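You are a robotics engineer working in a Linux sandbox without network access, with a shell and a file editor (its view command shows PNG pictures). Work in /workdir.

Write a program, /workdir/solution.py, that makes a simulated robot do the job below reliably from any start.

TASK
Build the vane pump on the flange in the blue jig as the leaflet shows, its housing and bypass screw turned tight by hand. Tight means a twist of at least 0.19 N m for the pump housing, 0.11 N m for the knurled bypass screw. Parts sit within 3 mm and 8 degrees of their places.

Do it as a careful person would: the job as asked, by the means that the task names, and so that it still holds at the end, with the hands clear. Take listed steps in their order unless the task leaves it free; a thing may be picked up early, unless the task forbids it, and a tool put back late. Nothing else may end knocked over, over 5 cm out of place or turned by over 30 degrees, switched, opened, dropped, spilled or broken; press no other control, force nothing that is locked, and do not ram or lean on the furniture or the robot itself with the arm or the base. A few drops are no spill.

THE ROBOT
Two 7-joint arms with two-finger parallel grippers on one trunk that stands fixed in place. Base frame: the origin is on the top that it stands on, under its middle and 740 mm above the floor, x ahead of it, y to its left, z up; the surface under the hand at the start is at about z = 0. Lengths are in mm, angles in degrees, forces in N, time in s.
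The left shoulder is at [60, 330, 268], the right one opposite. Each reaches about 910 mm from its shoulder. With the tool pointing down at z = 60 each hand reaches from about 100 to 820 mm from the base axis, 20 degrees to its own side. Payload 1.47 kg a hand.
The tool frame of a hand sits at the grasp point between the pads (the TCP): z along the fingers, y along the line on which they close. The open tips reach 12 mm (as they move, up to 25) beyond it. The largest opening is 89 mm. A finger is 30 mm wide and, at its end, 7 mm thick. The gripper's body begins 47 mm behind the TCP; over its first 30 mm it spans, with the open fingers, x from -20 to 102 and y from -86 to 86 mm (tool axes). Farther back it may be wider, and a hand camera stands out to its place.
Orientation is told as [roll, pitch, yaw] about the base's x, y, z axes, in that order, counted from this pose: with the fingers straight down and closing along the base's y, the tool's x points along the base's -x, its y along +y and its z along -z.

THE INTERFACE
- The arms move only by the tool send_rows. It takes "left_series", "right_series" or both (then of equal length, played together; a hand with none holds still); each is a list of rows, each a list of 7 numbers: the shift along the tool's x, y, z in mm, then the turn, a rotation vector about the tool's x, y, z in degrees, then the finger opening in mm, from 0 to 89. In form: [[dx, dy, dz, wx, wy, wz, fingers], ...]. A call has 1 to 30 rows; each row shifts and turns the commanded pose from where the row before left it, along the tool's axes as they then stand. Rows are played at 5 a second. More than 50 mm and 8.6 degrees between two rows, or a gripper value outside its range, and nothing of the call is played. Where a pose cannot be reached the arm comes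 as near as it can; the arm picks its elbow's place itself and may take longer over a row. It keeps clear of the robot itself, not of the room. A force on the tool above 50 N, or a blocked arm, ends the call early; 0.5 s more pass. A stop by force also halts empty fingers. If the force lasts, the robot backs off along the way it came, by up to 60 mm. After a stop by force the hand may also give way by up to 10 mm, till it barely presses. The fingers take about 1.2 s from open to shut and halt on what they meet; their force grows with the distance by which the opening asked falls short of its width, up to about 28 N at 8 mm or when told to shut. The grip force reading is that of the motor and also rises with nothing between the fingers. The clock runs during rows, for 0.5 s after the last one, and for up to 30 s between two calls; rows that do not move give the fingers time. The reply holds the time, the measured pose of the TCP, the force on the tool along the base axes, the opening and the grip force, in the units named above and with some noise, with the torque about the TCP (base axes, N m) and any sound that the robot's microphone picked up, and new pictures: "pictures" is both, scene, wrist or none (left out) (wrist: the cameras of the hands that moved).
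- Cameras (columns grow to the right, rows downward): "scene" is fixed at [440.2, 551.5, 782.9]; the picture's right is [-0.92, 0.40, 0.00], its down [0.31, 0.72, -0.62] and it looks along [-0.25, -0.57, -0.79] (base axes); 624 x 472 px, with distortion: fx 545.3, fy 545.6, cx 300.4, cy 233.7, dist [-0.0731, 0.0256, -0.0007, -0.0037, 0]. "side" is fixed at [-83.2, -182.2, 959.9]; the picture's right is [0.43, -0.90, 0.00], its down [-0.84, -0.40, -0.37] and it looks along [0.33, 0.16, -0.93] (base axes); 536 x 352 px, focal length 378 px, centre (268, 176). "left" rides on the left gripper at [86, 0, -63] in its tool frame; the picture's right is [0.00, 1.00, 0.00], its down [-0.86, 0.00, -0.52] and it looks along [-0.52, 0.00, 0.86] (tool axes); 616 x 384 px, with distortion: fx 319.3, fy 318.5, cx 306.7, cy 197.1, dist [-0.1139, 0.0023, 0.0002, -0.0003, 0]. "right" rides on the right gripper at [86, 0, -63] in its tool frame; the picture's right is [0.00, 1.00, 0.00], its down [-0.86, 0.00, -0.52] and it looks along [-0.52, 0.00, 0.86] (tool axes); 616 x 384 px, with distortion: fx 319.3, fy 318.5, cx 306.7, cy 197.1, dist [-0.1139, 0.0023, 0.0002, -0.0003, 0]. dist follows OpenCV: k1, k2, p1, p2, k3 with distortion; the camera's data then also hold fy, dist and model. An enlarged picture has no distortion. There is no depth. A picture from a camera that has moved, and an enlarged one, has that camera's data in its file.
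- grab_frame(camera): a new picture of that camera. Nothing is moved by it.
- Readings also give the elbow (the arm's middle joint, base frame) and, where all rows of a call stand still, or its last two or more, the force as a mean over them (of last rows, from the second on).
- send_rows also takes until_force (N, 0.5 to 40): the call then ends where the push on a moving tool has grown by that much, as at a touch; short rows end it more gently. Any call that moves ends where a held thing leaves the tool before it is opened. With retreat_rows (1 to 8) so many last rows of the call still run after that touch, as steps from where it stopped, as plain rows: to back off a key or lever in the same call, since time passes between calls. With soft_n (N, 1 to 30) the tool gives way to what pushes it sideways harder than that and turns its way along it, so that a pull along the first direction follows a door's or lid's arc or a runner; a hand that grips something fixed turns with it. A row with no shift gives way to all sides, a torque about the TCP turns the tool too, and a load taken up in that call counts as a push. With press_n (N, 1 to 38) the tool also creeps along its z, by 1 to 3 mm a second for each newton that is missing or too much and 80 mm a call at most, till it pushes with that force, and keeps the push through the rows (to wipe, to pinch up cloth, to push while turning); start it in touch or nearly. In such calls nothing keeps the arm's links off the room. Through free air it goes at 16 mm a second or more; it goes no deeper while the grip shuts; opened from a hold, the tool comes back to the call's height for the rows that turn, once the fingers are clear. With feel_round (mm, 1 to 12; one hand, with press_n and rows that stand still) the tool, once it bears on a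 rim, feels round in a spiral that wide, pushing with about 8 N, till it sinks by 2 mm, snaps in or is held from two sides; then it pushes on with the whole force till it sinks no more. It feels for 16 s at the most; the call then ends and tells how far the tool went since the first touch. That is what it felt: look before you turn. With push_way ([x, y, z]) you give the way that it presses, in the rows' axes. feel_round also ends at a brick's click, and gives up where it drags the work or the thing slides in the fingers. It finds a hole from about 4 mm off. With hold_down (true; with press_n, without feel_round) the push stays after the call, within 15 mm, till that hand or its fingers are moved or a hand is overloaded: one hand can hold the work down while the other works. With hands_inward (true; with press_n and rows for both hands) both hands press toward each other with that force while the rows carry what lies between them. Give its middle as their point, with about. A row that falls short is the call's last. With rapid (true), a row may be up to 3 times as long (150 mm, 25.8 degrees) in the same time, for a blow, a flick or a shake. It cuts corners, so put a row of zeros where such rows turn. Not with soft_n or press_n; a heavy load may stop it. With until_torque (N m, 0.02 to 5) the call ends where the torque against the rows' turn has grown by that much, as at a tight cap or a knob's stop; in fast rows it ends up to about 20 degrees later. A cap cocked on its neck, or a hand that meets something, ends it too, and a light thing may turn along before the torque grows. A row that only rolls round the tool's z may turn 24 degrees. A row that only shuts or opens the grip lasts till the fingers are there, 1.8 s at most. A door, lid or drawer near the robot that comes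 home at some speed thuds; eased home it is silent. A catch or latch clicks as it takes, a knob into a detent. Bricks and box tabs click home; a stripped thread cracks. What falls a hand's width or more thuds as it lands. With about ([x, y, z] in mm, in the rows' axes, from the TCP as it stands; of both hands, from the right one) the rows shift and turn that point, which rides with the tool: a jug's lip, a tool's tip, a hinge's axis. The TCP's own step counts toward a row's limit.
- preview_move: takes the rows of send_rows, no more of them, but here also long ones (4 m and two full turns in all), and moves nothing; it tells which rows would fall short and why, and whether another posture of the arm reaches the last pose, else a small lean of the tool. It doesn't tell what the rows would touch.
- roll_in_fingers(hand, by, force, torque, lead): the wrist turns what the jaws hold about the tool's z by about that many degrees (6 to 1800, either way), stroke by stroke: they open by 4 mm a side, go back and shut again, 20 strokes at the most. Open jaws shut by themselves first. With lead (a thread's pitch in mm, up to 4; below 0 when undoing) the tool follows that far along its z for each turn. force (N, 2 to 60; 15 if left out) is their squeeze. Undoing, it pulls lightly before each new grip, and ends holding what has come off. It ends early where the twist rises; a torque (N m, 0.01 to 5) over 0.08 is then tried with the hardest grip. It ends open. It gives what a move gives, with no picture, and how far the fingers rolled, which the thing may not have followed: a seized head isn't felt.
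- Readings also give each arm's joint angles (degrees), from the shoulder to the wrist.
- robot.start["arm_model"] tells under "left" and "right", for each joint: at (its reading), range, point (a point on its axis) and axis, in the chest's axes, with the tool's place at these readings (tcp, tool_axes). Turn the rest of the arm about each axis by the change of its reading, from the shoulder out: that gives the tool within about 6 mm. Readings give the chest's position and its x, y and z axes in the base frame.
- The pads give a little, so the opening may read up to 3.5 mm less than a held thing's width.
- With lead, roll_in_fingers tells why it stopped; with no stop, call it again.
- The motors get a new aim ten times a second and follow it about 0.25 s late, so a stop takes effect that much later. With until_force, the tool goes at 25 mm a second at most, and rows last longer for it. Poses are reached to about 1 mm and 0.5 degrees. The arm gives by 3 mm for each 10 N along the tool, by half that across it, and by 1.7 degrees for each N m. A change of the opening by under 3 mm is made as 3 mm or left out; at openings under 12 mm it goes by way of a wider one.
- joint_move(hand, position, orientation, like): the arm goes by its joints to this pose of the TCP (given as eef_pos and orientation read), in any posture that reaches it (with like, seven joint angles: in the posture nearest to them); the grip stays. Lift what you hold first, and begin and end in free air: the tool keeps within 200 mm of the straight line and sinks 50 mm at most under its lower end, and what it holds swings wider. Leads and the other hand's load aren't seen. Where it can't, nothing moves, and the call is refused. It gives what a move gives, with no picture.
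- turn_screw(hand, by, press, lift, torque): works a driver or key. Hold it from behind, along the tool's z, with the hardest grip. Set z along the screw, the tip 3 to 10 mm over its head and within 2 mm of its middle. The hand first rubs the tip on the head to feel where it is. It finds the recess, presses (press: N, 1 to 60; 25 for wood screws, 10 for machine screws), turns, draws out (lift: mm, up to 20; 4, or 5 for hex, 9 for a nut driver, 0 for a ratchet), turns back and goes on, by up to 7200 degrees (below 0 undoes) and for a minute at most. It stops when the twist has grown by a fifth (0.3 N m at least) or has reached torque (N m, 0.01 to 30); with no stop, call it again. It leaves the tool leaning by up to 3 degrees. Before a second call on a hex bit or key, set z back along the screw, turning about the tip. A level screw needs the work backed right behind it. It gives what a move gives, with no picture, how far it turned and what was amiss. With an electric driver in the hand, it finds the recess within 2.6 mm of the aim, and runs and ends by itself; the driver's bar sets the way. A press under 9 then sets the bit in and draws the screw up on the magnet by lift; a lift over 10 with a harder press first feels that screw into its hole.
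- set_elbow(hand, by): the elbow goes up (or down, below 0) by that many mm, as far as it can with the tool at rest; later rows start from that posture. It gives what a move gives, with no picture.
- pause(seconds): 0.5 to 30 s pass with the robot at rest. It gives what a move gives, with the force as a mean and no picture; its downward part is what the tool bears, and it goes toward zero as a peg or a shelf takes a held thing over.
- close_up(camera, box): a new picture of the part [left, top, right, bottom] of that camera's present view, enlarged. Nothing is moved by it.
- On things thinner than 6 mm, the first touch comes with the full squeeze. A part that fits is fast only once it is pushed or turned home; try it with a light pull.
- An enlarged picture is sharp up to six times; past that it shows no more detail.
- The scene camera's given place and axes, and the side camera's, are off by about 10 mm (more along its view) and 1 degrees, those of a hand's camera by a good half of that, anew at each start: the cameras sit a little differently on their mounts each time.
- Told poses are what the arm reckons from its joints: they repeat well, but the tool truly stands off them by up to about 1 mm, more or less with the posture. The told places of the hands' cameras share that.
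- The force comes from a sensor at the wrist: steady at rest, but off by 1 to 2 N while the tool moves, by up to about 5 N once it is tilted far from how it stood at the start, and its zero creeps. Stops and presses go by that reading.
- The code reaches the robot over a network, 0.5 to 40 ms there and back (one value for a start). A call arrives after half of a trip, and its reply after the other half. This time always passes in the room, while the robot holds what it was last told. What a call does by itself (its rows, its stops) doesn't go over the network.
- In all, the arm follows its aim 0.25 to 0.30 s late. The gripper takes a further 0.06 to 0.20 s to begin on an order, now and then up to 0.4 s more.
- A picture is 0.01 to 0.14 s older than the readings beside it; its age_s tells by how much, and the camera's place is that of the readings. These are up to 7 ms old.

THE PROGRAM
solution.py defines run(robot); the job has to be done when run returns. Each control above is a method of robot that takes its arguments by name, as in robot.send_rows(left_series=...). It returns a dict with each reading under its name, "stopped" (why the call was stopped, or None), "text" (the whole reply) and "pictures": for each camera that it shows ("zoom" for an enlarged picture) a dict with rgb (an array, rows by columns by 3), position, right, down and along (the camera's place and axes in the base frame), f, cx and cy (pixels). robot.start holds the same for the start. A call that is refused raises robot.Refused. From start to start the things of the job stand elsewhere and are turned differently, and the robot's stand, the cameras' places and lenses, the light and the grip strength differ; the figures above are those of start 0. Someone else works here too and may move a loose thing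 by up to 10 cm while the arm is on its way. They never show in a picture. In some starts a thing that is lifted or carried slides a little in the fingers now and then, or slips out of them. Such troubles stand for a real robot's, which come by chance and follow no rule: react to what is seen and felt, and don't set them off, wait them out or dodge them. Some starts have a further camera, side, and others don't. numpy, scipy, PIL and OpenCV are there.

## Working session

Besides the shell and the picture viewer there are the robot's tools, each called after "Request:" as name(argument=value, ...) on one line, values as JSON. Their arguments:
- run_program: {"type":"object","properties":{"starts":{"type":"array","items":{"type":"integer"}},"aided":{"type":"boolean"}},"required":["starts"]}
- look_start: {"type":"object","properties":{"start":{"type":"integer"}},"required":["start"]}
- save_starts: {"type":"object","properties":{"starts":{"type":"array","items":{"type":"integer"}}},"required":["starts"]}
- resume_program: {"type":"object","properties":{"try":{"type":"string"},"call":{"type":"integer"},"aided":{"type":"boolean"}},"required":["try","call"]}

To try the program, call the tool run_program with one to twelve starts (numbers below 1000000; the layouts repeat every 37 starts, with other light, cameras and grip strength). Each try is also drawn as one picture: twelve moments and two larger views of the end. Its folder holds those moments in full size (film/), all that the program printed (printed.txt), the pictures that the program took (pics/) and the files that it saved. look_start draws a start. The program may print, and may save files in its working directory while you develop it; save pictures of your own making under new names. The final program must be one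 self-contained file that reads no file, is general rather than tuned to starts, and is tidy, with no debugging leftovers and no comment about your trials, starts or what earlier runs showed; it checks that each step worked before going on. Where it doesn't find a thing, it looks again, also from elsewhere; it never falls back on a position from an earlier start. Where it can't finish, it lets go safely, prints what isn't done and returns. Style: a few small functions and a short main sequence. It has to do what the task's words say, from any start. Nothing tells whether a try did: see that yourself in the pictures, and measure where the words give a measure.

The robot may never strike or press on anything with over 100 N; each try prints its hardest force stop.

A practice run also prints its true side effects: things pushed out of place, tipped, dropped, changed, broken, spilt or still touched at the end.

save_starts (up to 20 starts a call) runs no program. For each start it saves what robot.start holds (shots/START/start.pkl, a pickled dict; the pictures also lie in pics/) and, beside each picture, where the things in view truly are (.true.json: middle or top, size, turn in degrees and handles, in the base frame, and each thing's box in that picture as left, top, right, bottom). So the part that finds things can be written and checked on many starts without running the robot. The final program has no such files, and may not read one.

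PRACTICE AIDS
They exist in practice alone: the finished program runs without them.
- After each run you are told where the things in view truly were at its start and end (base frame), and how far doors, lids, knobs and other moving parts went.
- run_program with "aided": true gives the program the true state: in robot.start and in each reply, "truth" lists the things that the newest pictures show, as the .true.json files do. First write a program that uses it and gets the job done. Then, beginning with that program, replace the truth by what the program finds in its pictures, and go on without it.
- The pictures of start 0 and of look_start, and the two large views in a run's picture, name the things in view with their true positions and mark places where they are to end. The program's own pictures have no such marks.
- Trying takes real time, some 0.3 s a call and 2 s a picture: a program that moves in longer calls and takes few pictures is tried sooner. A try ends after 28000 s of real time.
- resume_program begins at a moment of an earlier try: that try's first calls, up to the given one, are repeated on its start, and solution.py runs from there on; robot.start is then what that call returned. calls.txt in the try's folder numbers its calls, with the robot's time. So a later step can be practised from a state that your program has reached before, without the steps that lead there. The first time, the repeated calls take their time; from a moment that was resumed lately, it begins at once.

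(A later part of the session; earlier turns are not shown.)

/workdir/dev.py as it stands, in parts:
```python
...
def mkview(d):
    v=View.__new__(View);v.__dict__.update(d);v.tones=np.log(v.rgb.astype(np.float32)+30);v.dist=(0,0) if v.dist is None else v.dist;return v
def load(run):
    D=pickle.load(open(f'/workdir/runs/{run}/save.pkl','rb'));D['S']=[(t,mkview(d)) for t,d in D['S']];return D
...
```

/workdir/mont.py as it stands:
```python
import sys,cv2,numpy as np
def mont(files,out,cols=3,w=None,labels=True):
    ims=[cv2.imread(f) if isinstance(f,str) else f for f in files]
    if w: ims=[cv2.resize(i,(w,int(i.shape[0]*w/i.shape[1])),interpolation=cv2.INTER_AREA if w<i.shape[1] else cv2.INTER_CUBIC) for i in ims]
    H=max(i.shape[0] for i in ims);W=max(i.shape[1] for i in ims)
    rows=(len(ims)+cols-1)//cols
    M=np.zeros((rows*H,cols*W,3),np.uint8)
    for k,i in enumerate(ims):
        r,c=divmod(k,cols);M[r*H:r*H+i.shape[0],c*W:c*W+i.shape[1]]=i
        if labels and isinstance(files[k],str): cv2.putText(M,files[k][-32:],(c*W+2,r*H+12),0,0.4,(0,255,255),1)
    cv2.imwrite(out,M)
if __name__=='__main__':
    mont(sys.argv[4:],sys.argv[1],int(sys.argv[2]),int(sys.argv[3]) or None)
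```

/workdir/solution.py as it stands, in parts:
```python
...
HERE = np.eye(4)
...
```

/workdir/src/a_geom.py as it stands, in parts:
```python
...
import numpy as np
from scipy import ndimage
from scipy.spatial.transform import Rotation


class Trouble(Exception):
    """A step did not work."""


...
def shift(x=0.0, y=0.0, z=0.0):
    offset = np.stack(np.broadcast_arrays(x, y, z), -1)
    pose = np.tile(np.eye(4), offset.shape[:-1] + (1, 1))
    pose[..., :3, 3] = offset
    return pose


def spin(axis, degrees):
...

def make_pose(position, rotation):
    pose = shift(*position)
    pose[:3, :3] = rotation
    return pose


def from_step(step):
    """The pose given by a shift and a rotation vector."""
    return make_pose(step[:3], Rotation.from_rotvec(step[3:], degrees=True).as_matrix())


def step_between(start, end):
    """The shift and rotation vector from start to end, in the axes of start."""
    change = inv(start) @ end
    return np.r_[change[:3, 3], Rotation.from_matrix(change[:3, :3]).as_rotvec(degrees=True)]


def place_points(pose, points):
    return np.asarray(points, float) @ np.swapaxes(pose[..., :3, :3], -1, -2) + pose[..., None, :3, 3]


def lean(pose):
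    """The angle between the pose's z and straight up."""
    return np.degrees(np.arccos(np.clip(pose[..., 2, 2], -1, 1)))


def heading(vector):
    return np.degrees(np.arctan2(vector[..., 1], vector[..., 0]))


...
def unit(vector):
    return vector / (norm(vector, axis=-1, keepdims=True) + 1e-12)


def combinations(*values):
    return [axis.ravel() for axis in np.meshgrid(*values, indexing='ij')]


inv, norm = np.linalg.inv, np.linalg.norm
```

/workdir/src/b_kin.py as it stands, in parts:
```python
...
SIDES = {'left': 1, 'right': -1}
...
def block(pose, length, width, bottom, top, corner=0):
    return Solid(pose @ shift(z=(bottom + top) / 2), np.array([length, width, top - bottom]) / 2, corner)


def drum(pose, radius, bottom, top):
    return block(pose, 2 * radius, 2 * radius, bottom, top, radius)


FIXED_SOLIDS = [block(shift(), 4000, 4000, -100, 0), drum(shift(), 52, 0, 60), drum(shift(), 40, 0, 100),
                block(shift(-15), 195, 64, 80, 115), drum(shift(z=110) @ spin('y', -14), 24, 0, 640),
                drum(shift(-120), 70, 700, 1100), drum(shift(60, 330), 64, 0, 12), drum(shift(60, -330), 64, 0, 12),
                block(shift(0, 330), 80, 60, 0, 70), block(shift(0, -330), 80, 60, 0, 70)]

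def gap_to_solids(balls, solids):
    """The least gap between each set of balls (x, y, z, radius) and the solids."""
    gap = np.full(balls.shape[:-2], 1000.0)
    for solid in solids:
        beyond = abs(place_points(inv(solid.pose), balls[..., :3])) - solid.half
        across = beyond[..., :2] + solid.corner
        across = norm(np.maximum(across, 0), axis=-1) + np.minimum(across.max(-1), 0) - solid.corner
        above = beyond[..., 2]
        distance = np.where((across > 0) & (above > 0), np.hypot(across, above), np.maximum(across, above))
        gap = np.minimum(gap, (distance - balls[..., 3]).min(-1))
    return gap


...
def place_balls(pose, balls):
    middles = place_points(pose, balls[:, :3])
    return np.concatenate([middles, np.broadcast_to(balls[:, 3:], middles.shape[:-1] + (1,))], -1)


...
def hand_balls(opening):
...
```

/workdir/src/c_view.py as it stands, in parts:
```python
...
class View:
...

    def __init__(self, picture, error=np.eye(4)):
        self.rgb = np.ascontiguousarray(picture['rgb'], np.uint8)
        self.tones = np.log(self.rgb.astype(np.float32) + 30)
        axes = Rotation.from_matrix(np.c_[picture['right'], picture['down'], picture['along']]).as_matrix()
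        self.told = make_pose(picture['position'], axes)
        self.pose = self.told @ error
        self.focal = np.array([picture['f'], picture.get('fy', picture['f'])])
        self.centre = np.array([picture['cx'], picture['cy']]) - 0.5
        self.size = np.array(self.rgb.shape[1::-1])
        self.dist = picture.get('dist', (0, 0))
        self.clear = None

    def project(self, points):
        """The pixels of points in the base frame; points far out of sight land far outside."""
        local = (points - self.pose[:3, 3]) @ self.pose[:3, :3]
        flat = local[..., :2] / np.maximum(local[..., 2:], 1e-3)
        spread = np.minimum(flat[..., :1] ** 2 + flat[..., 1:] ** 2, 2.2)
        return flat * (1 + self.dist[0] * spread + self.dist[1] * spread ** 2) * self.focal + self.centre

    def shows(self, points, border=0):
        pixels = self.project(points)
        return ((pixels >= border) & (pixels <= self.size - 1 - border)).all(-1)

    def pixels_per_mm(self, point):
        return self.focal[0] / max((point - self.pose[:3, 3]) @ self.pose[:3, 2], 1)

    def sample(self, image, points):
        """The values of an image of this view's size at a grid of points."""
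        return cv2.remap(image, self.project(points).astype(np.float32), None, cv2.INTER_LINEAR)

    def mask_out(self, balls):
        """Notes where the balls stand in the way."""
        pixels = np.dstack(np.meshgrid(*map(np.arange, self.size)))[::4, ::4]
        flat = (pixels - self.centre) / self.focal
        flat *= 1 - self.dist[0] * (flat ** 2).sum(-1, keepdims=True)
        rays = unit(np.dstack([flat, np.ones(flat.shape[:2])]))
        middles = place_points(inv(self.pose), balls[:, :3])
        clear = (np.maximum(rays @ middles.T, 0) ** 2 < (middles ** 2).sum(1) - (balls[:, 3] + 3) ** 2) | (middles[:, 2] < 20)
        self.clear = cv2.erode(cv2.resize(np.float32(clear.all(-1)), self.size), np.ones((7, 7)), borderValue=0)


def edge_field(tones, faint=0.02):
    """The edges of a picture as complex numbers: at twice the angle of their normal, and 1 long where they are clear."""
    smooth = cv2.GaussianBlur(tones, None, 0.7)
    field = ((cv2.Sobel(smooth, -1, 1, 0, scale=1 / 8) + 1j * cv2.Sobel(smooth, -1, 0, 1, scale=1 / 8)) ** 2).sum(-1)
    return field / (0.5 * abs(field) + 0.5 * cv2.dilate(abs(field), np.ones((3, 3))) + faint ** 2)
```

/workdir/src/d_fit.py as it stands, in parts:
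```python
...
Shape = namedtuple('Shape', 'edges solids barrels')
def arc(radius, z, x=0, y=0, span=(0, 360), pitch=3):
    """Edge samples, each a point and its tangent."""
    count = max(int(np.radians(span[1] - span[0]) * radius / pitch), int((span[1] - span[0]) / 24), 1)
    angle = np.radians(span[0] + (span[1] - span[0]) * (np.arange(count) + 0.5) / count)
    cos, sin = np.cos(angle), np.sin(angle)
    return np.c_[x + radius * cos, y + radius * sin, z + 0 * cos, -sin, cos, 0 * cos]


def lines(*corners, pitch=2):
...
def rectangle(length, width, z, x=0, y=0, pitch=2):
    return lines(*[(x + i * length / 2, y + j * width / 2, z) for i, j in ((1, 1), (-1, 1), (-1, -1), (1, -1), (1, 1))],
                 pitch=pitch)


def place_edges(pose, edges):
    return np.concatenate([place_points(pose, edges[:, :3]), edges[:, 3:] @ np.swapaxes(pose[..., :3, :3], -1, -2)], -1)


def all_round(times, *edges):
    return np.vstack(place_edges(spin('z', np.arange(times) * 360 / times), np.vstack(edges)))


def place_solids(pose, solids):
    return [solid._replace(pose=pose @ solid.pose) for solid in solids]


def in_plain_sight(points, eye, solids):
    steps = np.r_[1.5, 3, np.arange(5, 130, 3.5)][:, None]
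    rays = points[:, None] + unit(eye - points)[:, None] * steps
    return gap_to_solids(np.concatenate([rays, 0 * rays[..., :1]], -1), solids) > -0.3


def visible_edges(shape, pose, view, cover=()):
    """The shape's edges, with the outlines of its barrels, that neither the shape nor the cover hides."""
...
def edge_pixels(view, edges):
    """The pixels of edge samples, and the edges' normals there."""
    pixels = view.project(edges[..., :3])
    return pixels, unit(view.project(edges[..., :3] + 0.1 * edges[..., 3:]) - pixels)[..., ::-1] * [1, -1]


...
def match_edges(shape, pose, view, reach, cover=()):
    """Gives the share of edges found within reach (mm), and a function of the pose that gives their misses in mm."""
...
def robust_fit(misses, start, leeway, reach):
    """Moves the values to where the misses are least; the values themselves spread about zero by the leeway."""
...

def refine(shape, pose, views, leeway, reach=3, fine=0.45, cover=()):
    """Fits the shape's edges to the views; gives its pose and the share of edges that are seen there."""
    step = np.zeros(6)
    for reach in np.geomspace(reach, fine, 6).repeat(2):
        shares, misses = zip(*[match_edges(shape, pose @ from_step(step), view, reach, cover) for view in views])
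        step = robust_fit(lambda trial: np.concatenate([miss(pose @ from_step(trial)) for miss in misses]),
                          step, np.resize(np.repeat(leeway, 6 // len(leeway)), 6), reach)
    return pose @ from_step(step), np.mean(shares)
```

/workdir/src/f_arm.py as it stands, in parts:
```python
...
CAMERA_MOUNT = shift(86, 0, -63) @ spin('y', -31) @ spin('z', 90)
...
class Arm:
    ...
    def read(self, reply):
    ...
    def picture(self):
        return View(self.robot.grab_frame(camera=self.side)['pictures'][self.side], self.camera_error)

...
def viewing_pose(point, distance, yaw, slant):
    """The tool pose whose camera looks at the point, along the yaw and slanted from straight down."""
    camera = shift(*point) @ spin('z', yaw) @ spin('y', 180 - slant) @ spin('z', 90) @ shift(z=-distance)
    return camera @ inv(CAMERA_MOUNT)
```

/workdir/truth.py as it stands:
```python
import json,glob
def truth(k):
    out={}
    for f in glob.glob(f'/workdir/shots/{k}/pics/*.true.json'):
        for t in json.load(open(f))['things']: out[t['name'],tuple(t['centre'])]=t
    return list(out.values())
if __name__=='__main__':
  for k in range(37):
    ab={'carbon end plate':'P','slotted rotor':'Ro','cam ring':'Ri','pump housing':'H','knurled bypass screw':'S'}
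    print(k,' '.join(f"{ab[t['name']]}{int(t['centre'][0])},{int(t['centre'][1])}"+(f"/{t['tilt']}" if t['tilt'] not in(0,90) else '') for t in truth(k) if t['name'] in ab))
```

View /workdir/pics/m24.png

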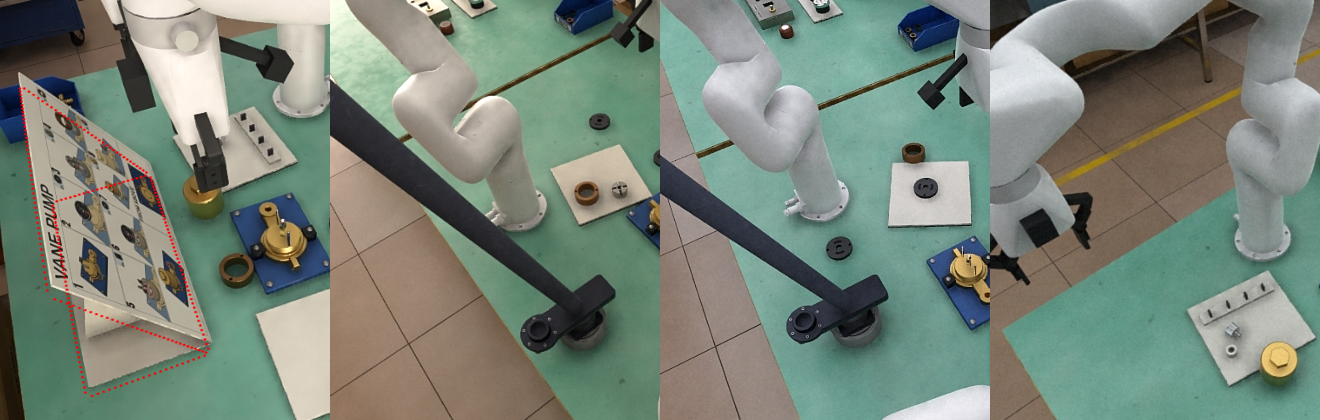

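```bash
cd /workdir && mkdir -p bak && cp -r src bak/src_01 && python - <<'EOF'
s=open('src/a_geom.py').read()
a=s.index("def make_pose");b=s.index("def step_between")
s=s[:a]+'''def make_pose(position, rotation):
    pose = shift(*np.transpose(position))
    pose[..., :3, :3] = rotation
    return pose


def from_step(step):
    """The pose given by a shift and a rotation vector."""
    return make_pose(step[..., :3], Rotation.from_rotvec(step[..., 3:], degrees=True).as_matrix())


def moved(pose, frame, step):
    """The pose after a step along and about the axes of the frame."""
    return frame @ from_step(step) @ inv(frame) @ pose


'''+s[b:]
s=s.replace("from scipy import ndimage\n","from scipy import ndimage, signal\n")
s=s.replace("inv, norm = np.linalg.inv, np.linalg.norm\n","").rstrip()+"\n"
s=s.replace("\n\nclass Trouble","\ninv, norm = np.linalg.inv, np.linalg.norm\nHERE = np.eye(4)\n\n\nclass Trouble")
open('src/a_geom.py','w').write(s)

s=open('src/b_kin.py').read()
s="\n\n"+s.lstrip("\n")
s=s.replace('''

def gap_to_solids''','''COLUMNS = [drum(shift(60, y), 50, 0, 320) for y in (330, -330)]


def gap_to_solids''',1).replace("70)]\nCOLUMNS","70)]\nCOLUMNS")
open('src/b_kin.py','w').write(s)

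s=open('src/d_fit.py').read()
s=s.replace('''    steps = np.r_[1.5, 3, np.arange(5, 130, 3.5)][:, None]
''','''    steps = np.r_[1.5, 3, np.arange(5, 110, 3.5), 120, 135][:, None]
''')
a=s.index("def refine(")
s=s[:a]+'''def refine(shape, pose, frame, views, leeway, cover=(), reach=2):
    """Fits the shape's edges to the views by a step in the frame; gives its pose and the share of edges seen there."""
    step = np.zeros(6)
    for reach in np.geomspace(reach, 0.4, 8):
        shares, misses = zip(*[match_edges(shape, moved(pose, frame, step), view, reach, cover) for view in views])
        step = robust_fit(lambda trial: np.concatenate([miss(moved(pose, frame, trial)) for miss in misses]),
                          step, leeway, reach)
    return moved(pose, frame, step), np.mean(shares)


def agreement(view, edges, blur):
    """How well each set of edge samples agrees with the view's edges, these blurred by so many mm."""
    sigma = blur * view.pixels_per_mm(edges[0, 0, :3]) / 2
    field = cv2.GaussianBlur(np.dstack([view.field.real, view.field.imag]), None, sigma)
    pixels, normals = edge_pixels(view, edges)
    seen = cv2.remap(field, np.float32(pixels / 2), None, cv2.INTER_LINEAR)
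    return ((seen @ [1, 1j]) * (normals @ [1, -1j]) ** 2).real.mean(1)


def search(shape, pose, frame, views, spread, cover=()):
    """Looks for the shape within a spread of steps in the frame; gives its score and its pose."""
    sights = [(view, visible_edges(shape, pose, view, cover)) for view in views]
    sights = [(view, edges[::len(edges) // 150 + 1]) for view, edges in sights if len(edges) > 10]
    if not sights:
        return 0, pose
    random, spread = np.random.default_rng(0), np.array(spread, float)
    steps = random.triangular(-1, 0, 1, (1500, 6)) * spread
    for blur in np.geomspace(2.5, 0.4, 7):
        scores = np.mean([agreement(view, place_edges(moved(pose, frame, steps), edges), blur)
                          for view, edges in sights], 0)
        best = steps[np.argsort(-scores)[:20]]
        nudges = random.normal(size=(400, 6)) * np.minimum(spread / 3, blur * np.repeat([0.5, 2], 3))
        steps = np.vstack([best, np.clip(best.repeat(20, 0) + nudges, -spread, spread)])
    return scores.max(), moved(pose, frame, best[0])
'''
open('src/d_fit.py','w').write(s)

s=open('src/c_view.py').read()
s=s.replace("error=np.eye(4)","error=HERE").replace("        self.clear = None\n","        self.field = edge_field(cv2.pyrDown(self.tones))\n        self.clear = np.ones(self.rgb.shape[:2], np.float32)\n")
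s=s.replace('''    def mask_out(self, balls):''','''    def tints(self):
        """Each pixel's redness, brightness and blueness, counted from those of the bench's green mat."""
        tints = self.tones - self.tones[..., 1:2] * np.float32([1, 0, 1])
        mat = (tints[..., 0] <= np.percentile(tints[..., 0], 30)) & (tints[..., 2] < 0.1)
        return tints - np.median(tints[mat], 0) if mat.any() else tints

    def mask_out(self, balls):''')
open('src/c_view.py','w').write(s)
s=open('dev.py').read()
s=s.replace("v.dist=(0,0) if v.dist is None else v.dist;","v.dist=(0,0) if v.dist is None else v.dist;v.field=edge_field(cv2.pyrDown(v.tones));")
open('dev.py','w').write(s)
EOF
cat > src/e_parts.py <<'EOF'


# ---------------------------------------------------------------- the things of the job

Kind = namedtuple('Kind', 'name shape outline tint height width turns rests', defaults=[[HERE]])
PIN_X, PORT_X, BOARD_TOP = 24.4, 72, 8
BLUE, WHITE, CARBON, STEEL = (0.05, -0.55, 0.33), (0.32, 0.24, 0.06), (0.3, -0.65, 0.12), (0.27, -0.1, 0.06)
BRONZE, BRASS = (0.56, -0.37, -0.23), (0.46, -0.05, -0.34)


def mirrored(*edges):
    return np.vstack([np.vstack(edges), np.vstack(edges) * [1, -1, 1, 1, -1, 1]])


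def on_its_side(height, width):
    return shift(z=width / 2) @ spin('x', 90) @ shift(z=-height / 2)


JIG_PLATE = rectangle(185.2, 124, 10.5, 17.4, pitch=5)
JIG = Kind('jig', Shape(
    np.vstack([JIG_PLATE, arc(28.4, 44.5), arc(40, 25.3), arc(39, 26.9), arc(2.55, 83.6),
               arc(15.9, 32, PORT_X, pitch=2), arc(6.5, 32, PORT_X), arc(5.4, 30.9, PORT_X),
               all_round(2, arc(1.2, 80.7, PIN_X), rectangle(19.6, 20.5, 31, 0, 47.5, pitch=4)),
               mirrored(lines((38, 12.1, 28.6), (58, 12.1, 28.6)))]),
    [block(shift(17.4), 186, 124, 0, 10.5), drum(HERE, 39.5, 0, 25), drum(HERE, 34, 0, 32), drum(HERE, 28.5, 0, 43.5),
     drum(shift(PORT_X), 15.7, 0, 30.5), block(shift(3), 130, 24, 0, 27.5), block(HERE, 21, 116, 0, 30),
     drum(shift(0, 49), 6, 0, 35), drum(shift(0, -49), 6, 0, 35), block(spin('z', 45), 8, 8, 0, 74),
     drum(HERE, 3.5, 0, 83), drum(shift(PIN_X), 2, 0, 80.5), drum(shift(-PIN_X), 2, 0, 80.5)],
    [(PIN_X, 2, 44, 80), (-PIN_X, 2, 44, 80), (0, 3.5, 75, 82)]),
    outline=JIG_PLATE, tint=BLUE, height=84, width=170, turns=1)

BOARD_EDGE = rectangle(189, 189, BOARD_TOP, pitch=4)
BOARD = Kind('kitting board', Shape(BOARD_EDGE, [block(HERE, 190, 190, 0, BOARD_TOP)], []),
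             outline=BOARD_EDGE, tint=WHITE, height=BOARD_TOP, width=210, turns=4)
RACK = BOARD._replace(name='rack', shape=Shape(
    BOARD_EDGE, [block(shift(-54), 27, 160, 0, 18), drum(shift(39, -60), 12.5, 0, 23)], []))
POCKETS = shift(-54, np.array([60, 20, -20, -60]), BOARD_TOP)

LEAFLET_FOOT = lines((60, 210, 2), (-96, 210, 2), (-96, -210, 2), (60, -210, 2), pitch=5)
LEAFLET = Kind('leaflet', Shape(
    LEAFLET_FOOT, [block(shift(-101) @ spin('y', 30) @ shift(85), 170, 440, -20, 315)], []),
    outline=LEAFLET_FOOT, tint=WHITE, height=265, width=380, turns=1)

BIN_RIM = rectangle(156, 108, 58, pitch=4)
BIN = Kind('parts bin', Shape(BIN_RIM, [block(HERE, 200, 150, 0, 65)], []),
           outline=BIN_RIM, tint=BLUE, height=60, width=140, turns=2)

PLATE_FACE = np.vstack([arc(28.25, 9), arc(7, 9), all_round(
    2, arc(12.5, 9, span=(55, 125), pitch=1.2), arc(18, 9, span=(55, 125), pitch=1.2),
    mirrored(lines((7.2, 10.2, 9), (10.3, 14.7, 9), pitch=1)))])
PLATE = Kind('end plate', Shape(
    np.vstack([PLATE_FACE, arc(28.65, 0.3), all_round(2, arc(3.2, 9, PIN_X), arc(2.4, 8.2, PIN_X))]),
    [drum(HERE, 28.6, 0, 8.2)], [(0, 28.7, 1, 8)]),
    outline=PLATE_FACE, tint=CARBON, height=9, width=57.3, turns=2)

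RING_FACE = np.vstack([arc(28.2, 22.4), arc(20.4, 22.4)])
RING = Kind('cam ring', Shape(
    np.vstack([RING_FACE, arc(28.5, 0.3), all_round(2, arc(3.1, 22.4, PIN_X), arc(2.4, 21.6, PIN_X))]),
    [drum(HERE, 28.5, 0.3, 21.6)], [(0, 28.7, 1, 21)]),
    outline=RING_FACE, tint=BRONZE, height=22.4, width=57.3, turns=2)

ROTOR_FACE = np.vstack([rectangle(8.7, 8.7, 21.4, pitch=1.5), all_round(
    4, arc(18.2, 21.8, span=(10, 80), pitch=2),
    lines((17.8, 2.45, 21.6), (7.25, 2.45, 21.6), (7.25, -2.45, 21.6), (17.8, -2.45, 21.6), pitch=1.4))])
ROTOR = Kind('rotor', Shape(
    np.vstack([ROTOR_FACE, all_round(4, arc(18.3, 0.3, span=(10, 80)))]), [drum(HERE, 18.2, 0.3, 21.4)], []),
    outline=ROTOR_FACE, tint=STEEL, height=22, width=36.6, turns=4)

VANE = Kind('vane', Shape(
    np.vstack([rectangle(10.6, 3.6, 21.7, pitch=1), rectangle(10.6, 3.6, 0.3, pitch=1),
               all_round(2, mirrored(lines((5.3, 1.8, 0), (5.3, 1.8, 22), pitch=1)))]),
    [block(HERE, 10.8, 3.8, 0.3, 21.7)], []),
    outline=rectangle(11, 22, 4), tint=CARBON, height=22, width=11, turns=2, rests=[HERE, on_its_side(22, 4)])

HOUSING = Kind('housing', Shape(
    np.vstack([arc(31.45, 55.2), arc(33.45, 53.1), arc(33.4, 0.5),
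               all_round(6, lines((17.5, 0, 69.2), (8.75, 15.15, 69.2), pitch=1.2))]),
    [drum(HERE, 33.3, 0.5, 53), drum(HERE, 31.3, 1, 55), drum(HERE, 17, 1, 69)], [(0, 33.5, 1, 52)]),
    outline=arc(32.5, 54), tint=BRASS, height=69.2, width=66.9, turns=6)

SCREW = Kind('bypass screw', Shape(
    np.vstack([arc(8, 30.5, pitch=1), arc(12.2, 30.2, pitch=2), arc(12.2, 14.1, pitch=1.5), arc(4, 0.2, pitch=1)]),
    [drum(HERE, 12.2, 14.2, 30.1), drum(HERE, 4.2, 0.2, 14)], [(0, 12.3, 14, 30), (0, 4.6, 0, 14)]),
    outline=np.vstack([rectangle(24, 16, 12, 0, -7), rectangle(10, 16, 12, 0, -7), rectangle(9.2, 14, 12, 0, 8)]),
    tint=STEEL, height=30.5, width=24.5, turns=24, rests=[on_its_side(30.5, 24.4), HERE])


class Thing:
    def __init__(self, kind, pose, fitted=False):
        self.kind, self.pose, self.fitted = kind, pose, fitted

    def middle(self):
        return (self.pose @ shift(z=self.kind.height / 2))[:3, 3]

    def radius(self):
        return np.hypot(self.kind.width, self.kind.height) / 2

    def solids(self):
        return place_solids(self.pose, self.kind.shape.solids)


class Bench:
    """What is known of the things on the bench; room that has not been seen yet counts as taken."""

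    def __init__(self):
        self.things = []

    def loose(self, kind):
        return [thing for thing in self.things if thing.kind is kind and not thing.fitted]

    def solids(self, without=None):
        solids = FIXED_SOLIDS + [block(shift(1250), 1000, 3000, 0, 2000)]
        if not self.loose(LEAFLET):
            solids.append(block(shift(400) @ spin('y', 30) @ shift(150), 300, 1000, -100, 310))
        return solids + [solid for thing in self.things if thing is not without for solid in thing.solids()]

    def solids_near(self, point, distance, without=None):
        return [solid for solid in self.solids(without) + COLUMNS
                if gap_to_solids(np.array([[*point, distance]]), [solid]) < 0]
EOF
cat > src/g_find.py <<'EOF'


# ---------------------------------------------------------------- finding things

SURVEY = [(370, 130, 0, 0), (90, 130, -130, 15), (200, 470, 90, 10), (390, 420, 0, 5)]
LEVEL = (3, 3, 0.02, 0.02, 0.02, 3)
SURE_SHARE = 0.7


def survey(arms, attempt):
    """Wide pictures of the whole bench, from other places at each attempt."""
    views = []
    offset = np.random.default_rng(attempt).uniform(-70, 70, 3) * min(attempt, 1)
    for arm in arms:
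        sign = SIDES[arm.side]
        for x, y, yaw, slant in np.add(SURVEY, [*offset, 0]):
            if arm.look_from(viewing_pose((x, sign * y, 0), height, sign * yaw + turn, slant)
                             for turn in (0, 90, -90) for height in (380, 440)):
                views.append(arm.picture())
    return views


def plan_view(views, z, cell):
    """The bench from above, sharp at the height z: a grid of points with their edges and tints."""
    x, y = np.meshgrid(np.arange(-150, 760, cell), np.arange(-800, 800, cell))
    points = np.dstack([x, y, z + 0 * x])
    field, tints, weights = np.zeros(x.shape, complex), np.zeros(points.shape), np.full(x.shape, 0.01)
    for view in views:
        rows, columns = np.nonzero(view.shows(points[::8, ::8]))
        part = np.s_[8 * rows.min():8 * rows.max(), 8 * columns.min():8 * columns.max()]
        weight = view.sample(view.clear, points[part]) * unit(view.pose[:3, 3] - points[part])[..., 2] ** 6
        field[part] += weight * edge_field(view.sample(view.tones, points[part]))
        tints[part] += weight[..., None] * view.sample(view.tints(), points[part])
        weights[part] += weight
    return points, field / weights, tints / weights[..., None]


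def outline_scores(field, outline, cell):
    """How well the outline agrees with the field's edges at each place."""
    half = int(abs(outline[:, :2]).max() / cell) + 4
    stencil = np.zeros((2 * half + 1, 2 * half + 1), np.complex64)
    np.add.at(stencil, tuple(np.rint(half - outline[:, 1::-1] / cell).astype(int).T),
              -(outline[:, 3:5] @ [1, -1j]) ** 2 / len(outline))
    return signal.fftconvolve(np.complex64(field), ndimage.gaussian_filter(stencil, 0.5), 'same').real


def scan(views, kind, floors=(0, BOARD_TOP)):
    """Spots where a thing of this kind may lie, by its outline and its tint: scores and poses, the best first."""
    cell, spots = 3 if kind.width > 100 else 1.5, []
    yaws = np.arange(0, 360 / (kind.turns if len(kind.rests) == 1 else 1), max(500 / kind.width, 45 - 20 * cell))
    for floor in floors:
        points, field, tints = plan_view(views, floor + kind.outline[0, 2], cell)
        scores = np.array([outline_scores(field, place_edges(spin('z', yaw), kind.outline), cell) for yaw in yaws])
        alike = np.exp(-(((tints - kind.tint) / [0.17, 0.33, 0.17]) ** 2).sum(-1))
        within, around = [ndimage.uniform_filter(alike, int(size * kind.width / cell)) for size in (0.85, 2)]
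        merit = scores.max(0) + 0.6 * (within - around)
        for peak in zip(*np.nonzero((merit == ndimage.maximum_filter(merit, 15)) & (merit > 0.2))):
            spots.append((merit[peak], shift(*points[peak][:2], floor) @ spin('z', yaws[scores[:, *peak].argmax()])))
    distinct = []
    for merit, spot in sorted(spots, key=lambda found: -found[0])[:150]:
        if all(norm((spot - other)[:2, 3]) > max(0.7 * kind.width, 20) for _, other in distinct):
            distinct.append((merit, spot))
    return distinct


def levelled(spot):
    """The spot, set flat on the bench or on a board if it nearly is so."""
    floor = BOARD_TOP * (spot[2, 3] > BOARD_TOP / 2)
    if lean(spot) > 3 or abs(spot[2, 3] - floor) > 1.8:
        return spot
    return shift(*spot[:2, 3], floor) @ spin('z', heading(spot[:3, 0]))


def recognise(kind, spot, views, cover):
    """The pose of a part of this kind near the spot, however it lies, and the share of its edges that is seen."""
    guesses = []
    for rest in kind.rests:
        upright = lean(rest) < 1
        frame = shift(z=(rest @ shift(z=0.8 * kind.height))[2, 3])
        for yaw in np.arange(0, 360 / kind.turns if upright else 360, 45):
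            start = shift(*spot[:2, 3], max(spot[2, 3], 5)) @ spin('z', heading(spot[:3, 0]) + yaw)
            guesses.append((*search(kind.shape, start @ rest, start @ frame, views,
                                    (14, 14, 10, 25, 25 * upright, 30), cover), rest, upright))
    fits = []
    for _, pose, rest, upright in sorted(guesses, key=lambda guess: -guess[0])[:2]:
        pose, share = refine(kind.shape, pose, pose @ inv(rest), views, (3, 3, 3, 5, 5 * upright + 0.01, 5), cover, 1)
        fits.append((levelled(pose @ inv(rest)) @ rest, share))
    return max(fits, key=lambda fit: fit[1])
EOF
cat > t2.py <<'EOF'
from dev import *
from truth import truth
CAL=pickle.load(open('/tmp/cal.pkl','rb'))
for run in (0,18,27):
    V=[]
    for t,v in load(f'007_start{run}')['S']:
        if t[0]=='survey':
            v.pose=v.told@CAL[run,t[1]]@shift(z=-3.8);tool=v.told@inv(CAMERA_MOUNT);v.mask_out(np.vstack([place_balls(tool,hand_balls(89))]+[(60,s*330,z,50) for s in (1,-1) for z in range(30,300,30)]));V.append(v)
    for K in (JIG,BOARD,LEAFLET,BIN,PLATE,RING,ROTOR,HOUSING,SCREW,VANE):
        t0=time.time();o=scan(V,K,*([(0,)] if K.width>100 else []));tt=[t['centre'] for t in truth(run) if t['name'].endswith(K.name)]
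        print(run,K.name,round(time.time()-t0,1),' '.join(f"{'*' if any(np.hypot(c[0]-p[0,3],c[1]-p[1,3])<12 for c in tt) else ''}{m:.2f}@{p[0,3]:.0f},{p[1,3]:.0f}" for m,p in o[:6]))
EOF
python t2.py; python --version
```

```text
0 jig 1.2 0.74@249,-5 0.57@279,-218 0.47@234,196 0.41@561,-500 0.37@552,49 0.36@306,-677
0 kitting board 0.5 *1.09@252,229 *1.08@249,-236 0.54@516,61 0.42@510,-176 0.37@150,-707 0.37@579,-524
0 leaflet 3.2 *0.70@513,-59 0.59@207,-713 0.56@291,790 0.46@234,-122 0.46@255,343 0.37@627,-716
0 parts bin 0.7 0.44@267,-14 0.43@456,-665 0.40@546,-488 0.40@561,706 0.39@-60,-509 0.39@204,-665
0 end plate 2.8 *0.90@252,316 *0.89@128,22 0.39@342,43 0.36@24,200 0.35@12,-38 0.34@22,32
0 cam ring 2.6 *0.83@342,46 0.48@30,199 0.35@250,319 0.34@129,30 0.33@456,43 0.32@278,-258
0 rotor 2.2 *0.68@22,199 0.29@504,-260 0.28@574,-264 0.27@486,-160 0.26@489,64 0.26@430,-262
0 housing 1.9 *1.05@348,-114 0.47@260,30 0.45@130,49 0.34@34,-36 0.33@436,-623 0.31@33,199
0 bypass screw 2.8 0.39@588,-132 0.38@32,200 0.38@9,198 0.35@585,146 0.35@486,54 0.33@578,-174
0 vane 2.5 0.69@512,-527 0.68@512,-476 0.57@468,-148 0.57@488,-76 0.55@252,340 0.55@514,-498
18 jig 1.4 0.77@300,-221 0.63@237,-515 0.47@321,13 0.42@-30,511 0.35@603,559 0.34@624,-749
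18 kitting board 0.6 *1.14@288,-5 *1.09@210,-491 0.39@567,-53 0.39@-15,541 0.34@330,-239 0.34@591,-284
18 leaflet 4.0 *0.65@582,-170 0.57@285,-122 0.57@96,547 0.52@-21,-482 0.50@342,352 0.49@-18,241
18 parts bin 0.7 0.51@309,-266 0.41@12,496 0.40@234,-488 0.36@-129,-269 0.35@600,-704 0.35@558,523
18 end plate 2.7 *0.95@396,-185 *0.74@99,22 0.44@366,154 0.35@4,-44 0.34@16,37 0.34@621,-5
18 cam ring 2.5 *0.72@368,154 0.46@330,-530 0.40@264,784 0.39@528,-264 0.37@394,-182 0.33@298,-222
18 rotor 2.3 *0.51@198,-110 0.32@468,24 0.29@615,64 0.28@606,-362 0.26@230,-546 0.26@98,289
18 housing 2.1 *1.13@326,-518 0.60@306,-220 0.41@512,-290 0.39@108,52 0.35@368,151 0.34@34,-35
18 bypass screw 2.9 0.41@117,427 0.41@562,602 0.36@602,-184 0.36@-28,-311 0.36@474,-48 0.36@628,-294
18 vane 2.1 0.56@562,-743 0.55@148,442 0.55@254,-218 *0.54@144,-546 *0.53@156,-503 0.53@237,-563
27 jig 1.4 0.73@252,130 0.60@270,-152 0.56@225,382 0.41@81,-593 0.38@306,-578 0.38@576,-395
27 kitting board 0.6 *1.17@243,349 1.14@237,-137 0.40@48,-608 0.36@573,-11 0.35@240,-611 0.35@543,163
27 leaflet 3.8 0.65@210,-614 0.54@237,235 *0.49@564,43 0.46@354,-122 0.46@417,679 0.44@-69,-617
27 parts bin 0.7 0.46@96,-581 0.43@270,115 0.43@534,-425 0.42@-33,-449 0.41@327,-557 0.39@234,385
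27 end plate 2.6 *0.94@148,506 *0.82@380,102 0.53@138,192 0.38@22,37 0.38@9,-41 0.34@580,67
27 cam ring 2.6 *0.85@138,192 0.46@152,502 0.39@-8,220 0.33@380,102 0.32@498,-47 0.29@284,-191
27 rotor 2.0 *0.79@-14,220 0.31@572,140 0.29@576,-166 0.28@600,262 0.28@561,-44 0.27@574,176
27 housing 1.9 *1.04@363,-83 0.61@140,193 0.54@255,130 0.54@156,492 0.33@484,-58 0.32@380,104
27 bypass screw 3.0 *0.41@366,-184 0.38@-16,211 0.37@456,144 0.36@507,-170 0.36@-33,-318 0.34@590,108
27 vane 2.4 0.59@510,-368 0.56@494,-54 0.55@510,-389 0.54@134,526 0.54@514,-432 *0.52@182,-119
Python 3.13.15
```

```bash
cd /workdir && python - <<'EOF'
s=open('src/c_view.py').read()
a=s.index("    def mask_out(");b=s.index("def edge_field")
s=s[:a]+'''    def clear_of(self, solids):
        """An image that is 1 where neither the solids nor the robot's arms stand in the way."""
        clear = np.ones(self.rgb.shape[:2], np.float32)
        for points in [hull_points(solid) for solid in solids + self.arms]:
            points = points[(points - self.pose[:3, 3]) @ self.pose[:3, 2] > 20]
            if len(points):
                cv2.fillConvexPoly(clear, cv2.convexHull(np.int32(self.project(points))), 0)
        return cv2.erode(clear, np.ones((5, 5)), borderValue=0)


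'''+s[b:]
s=s.replace("        self.clear = np.ones(self.rgb.shape[:2], np.float32)\n","        self.arms = list(arms)\n").replace("error=HERE):","error=HERE, arms=()):")
open('src/c_view.py','w').write(s)
s=open('src/b_kin.py').read()
s=s.replace('''

FIXED_SOLIDS =''','''

def hull_points(solid):
    angle, level = combinations(np.radians(np.arange(10, 360, 20)), np.linspace(-1, 1, 7))
    ways = np.c_[np.cos(angle), np.sin(angle)]
    rim = np.sign(ways) * (solid.half[:2] - solid.corner) + ways * solid.corner
    return place_points(solid.pose, np.c_[rim, level * solid.half[2]])


ROOM = [block(HERE, 4000, 4000, -100, 0), block(shift(1250), 1000, 4000, 0, 2000)]
FIXED_SOLIDS =''',1)
a=s.index("FIXED_SOLIDS =");b=s.index("COLUMNS =")
s=s[:a]+'''FIXED_SOLIDS = [drum(HERE, 52, 0, 60), drum(HERE, 40, 0, 100), block(shift(-15), 195, 64, 80, 115),
                drum(shift(z=110) @ spin('y', -14), 24, 0, 640), drum(shift(-120), 70, 700, 1100),
                drum(shift(60, 330), 64, 0, 12), drum(shift(60, -330), 64, 0, 12),
                block(shift(0, 330), 80, 60, 0, 70), block(shift(0, -330), 80, 60, 0, 70)]
'''+s[b:]
open('src/b_kin.py','w').write(s)
s=open('src/e_parts.py').read()
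a=s.index("BIN_RIM =");b=s.index("PLATE_FACE =");s=s[:a]+s[b:]
s=s.replace("FIXED_SOLIDS + [block(shift(1250), 1000, 3000, 0, 2000)]","ROOM + FIXED_SOLIDS")
s=s.replace('''LEAFLET_FOOT, [block(shift(-101)''','''lines((57, 210, 265), (-96, 210, 2), (-96, -210, 2), (57, -210, 265), pitch=5),
    [block(shift(-101)''')
s+='''
    def cover(self):
        """What is known to stand on the bench, but for the flat things that parts may lie on."""
        solids = [solid for thing in self.things for solid in thing.solids()]
        return FIXED_SOLIDS + COLUMNS + [solid for solid in solids if solid.half[0] < 10 * solid.half[2]]
'''
open('src/e_parts.py','w').write(s)
s=open('src/g_find.py').read()
s=s.replace("def plan_view(views, z, cell):","def plan_view(views, cover, z, cell):").replace("view.sample(view.clear, points[part]) * unit(view.pose[:3, 3] - points[part])[..., 2] ** 6","view.sample(view.clear_of(cover), points[part]) * unit(view.pose[:3, 3] - points[part])[..., 2] ** 6")
s=s.replace("def scan(views, kind, floors","def scan(views, cover, kind, floors").replace("plan_view(views, floor","plan_view(views, cover, floor")
open('src/g_find.py','w').write(s)
EOF
cat > t2.py <<'EOF'
from dev import *
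from truth import truth
CAL=pickle.load(open('/tmp/cal.pkl','rb'));ims=[]
for run in (0,18,27):
    V=[];b=Bench()
    for t,v in load(f'007_start{run}')['S']:
        if t[0]=='survey':
            v.pose=v.told@CAL[run,t[1]]@shift(z=-3.8);tool=v.told@inv(CAMERA_MOUNT);v.arms=[block(tool@shift(0,s*52),32,16,-50,14) for s in (1,-1)];V.append(v)
    b.things.append(Thing(JIG,shift(*{0:[250,30],18:[300,-220],27:[250,130]}[run])@spin('z',-90)))
    for t in load(f'007_start{run}')['truth'].values() if isinstance(load(f'007_start{run}')['truth'],dict) else load(f'007_start{run}')['truth']:
        for K in (LEAFLET,PLATE,RING,ROTOR,HOUSING,BOARD):
            if t['name'].endswith(K.name) and (K is not BOARD or t['centre'][2]>10): b.things.append(Thing(RACK if K is BOARD else K,shift(*t['centre'][:2],0 if K.width>100 else t['centre'][2]-K.height/2)@spin('z',t['yaw']+90)))
    for K in (SCREW,VANE):
        t0=time.time();o=scan(V,b.cover(),K);tt=[t['centre'] for t in truth(run) if t['name'].endswith(K.name)]
        print(run,K.name,round(time.time()-t0,1),' '.join(f"{'*' if any(np.hypot(c[0]-p[0,3],c[1]-p[1,3])<12 for c in tt) else ''}{m:.2f}@{p[0,3]:.0f},{p[1,3]:.0f}" for m,p in o[:8]))
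    p,f,t=plan_view(V,b.cover(),16,1.5);iso=ndimage.gaussian_filter(abs(f),6)-abs(ndimage.gaussian_filter(f,6))
    ims+=[np.clip(np.exp(t[...,[2,1,0]]*[1,0,1]+t[...,1:2]+[5.1,5.2,4.9])-30,0,255).astype(np.uint8),cv2.applyColorMap(np.uint8(np.clip(iso*600,0,255)),cv2.COLORMAP_INFERNO)]
mont(ims[:4],'pics/m25.png',4,330)
EOF
python t2.py
```

```text
0 bypass screw 3.1 0.33@705,774 0.30@370,668 0.29@302,-62 0.29@507,-460 *0.28@280,-248 0.28@400,-610 0.28@210,-335 0.28@303,88
0 vane 2.5 0.69@512,-527 0.68@512,-476 0.55@514,-498 0.45@75,680 0.44@429,673 0.44@480,673 0.43@550,-468 0.42@96,674
18 bypass screw 3.2 0.41@117,427 0.40@562,602 0.35@-14,426 0.34@556,541 0.33@9,426 0.32@226,-530 0.31@350,-312 0.30@555,582
18 vane 2.5 0.56@562,-743 0.54@150,442 0.53@564,-778 0.52@562,-722 0.49@638,-782 0.48@591,-768 0.48@9,432 0.47@171,442
27 bypass screw 3.1 *0.41@366,-184 0.32@552,-425 0.32@507,-377 0.30@429,-550 0.29@-148,235 0.28@160,-515 0.27@-148,14 0.27@354,766
27 vane 2.3 0.59@510,-368 0.56@510,-395 0.54@514,-432 0.49@597,-354 0.47@332,772 0.43@618,-340 0.43@424,772 0.43@542,-354
```

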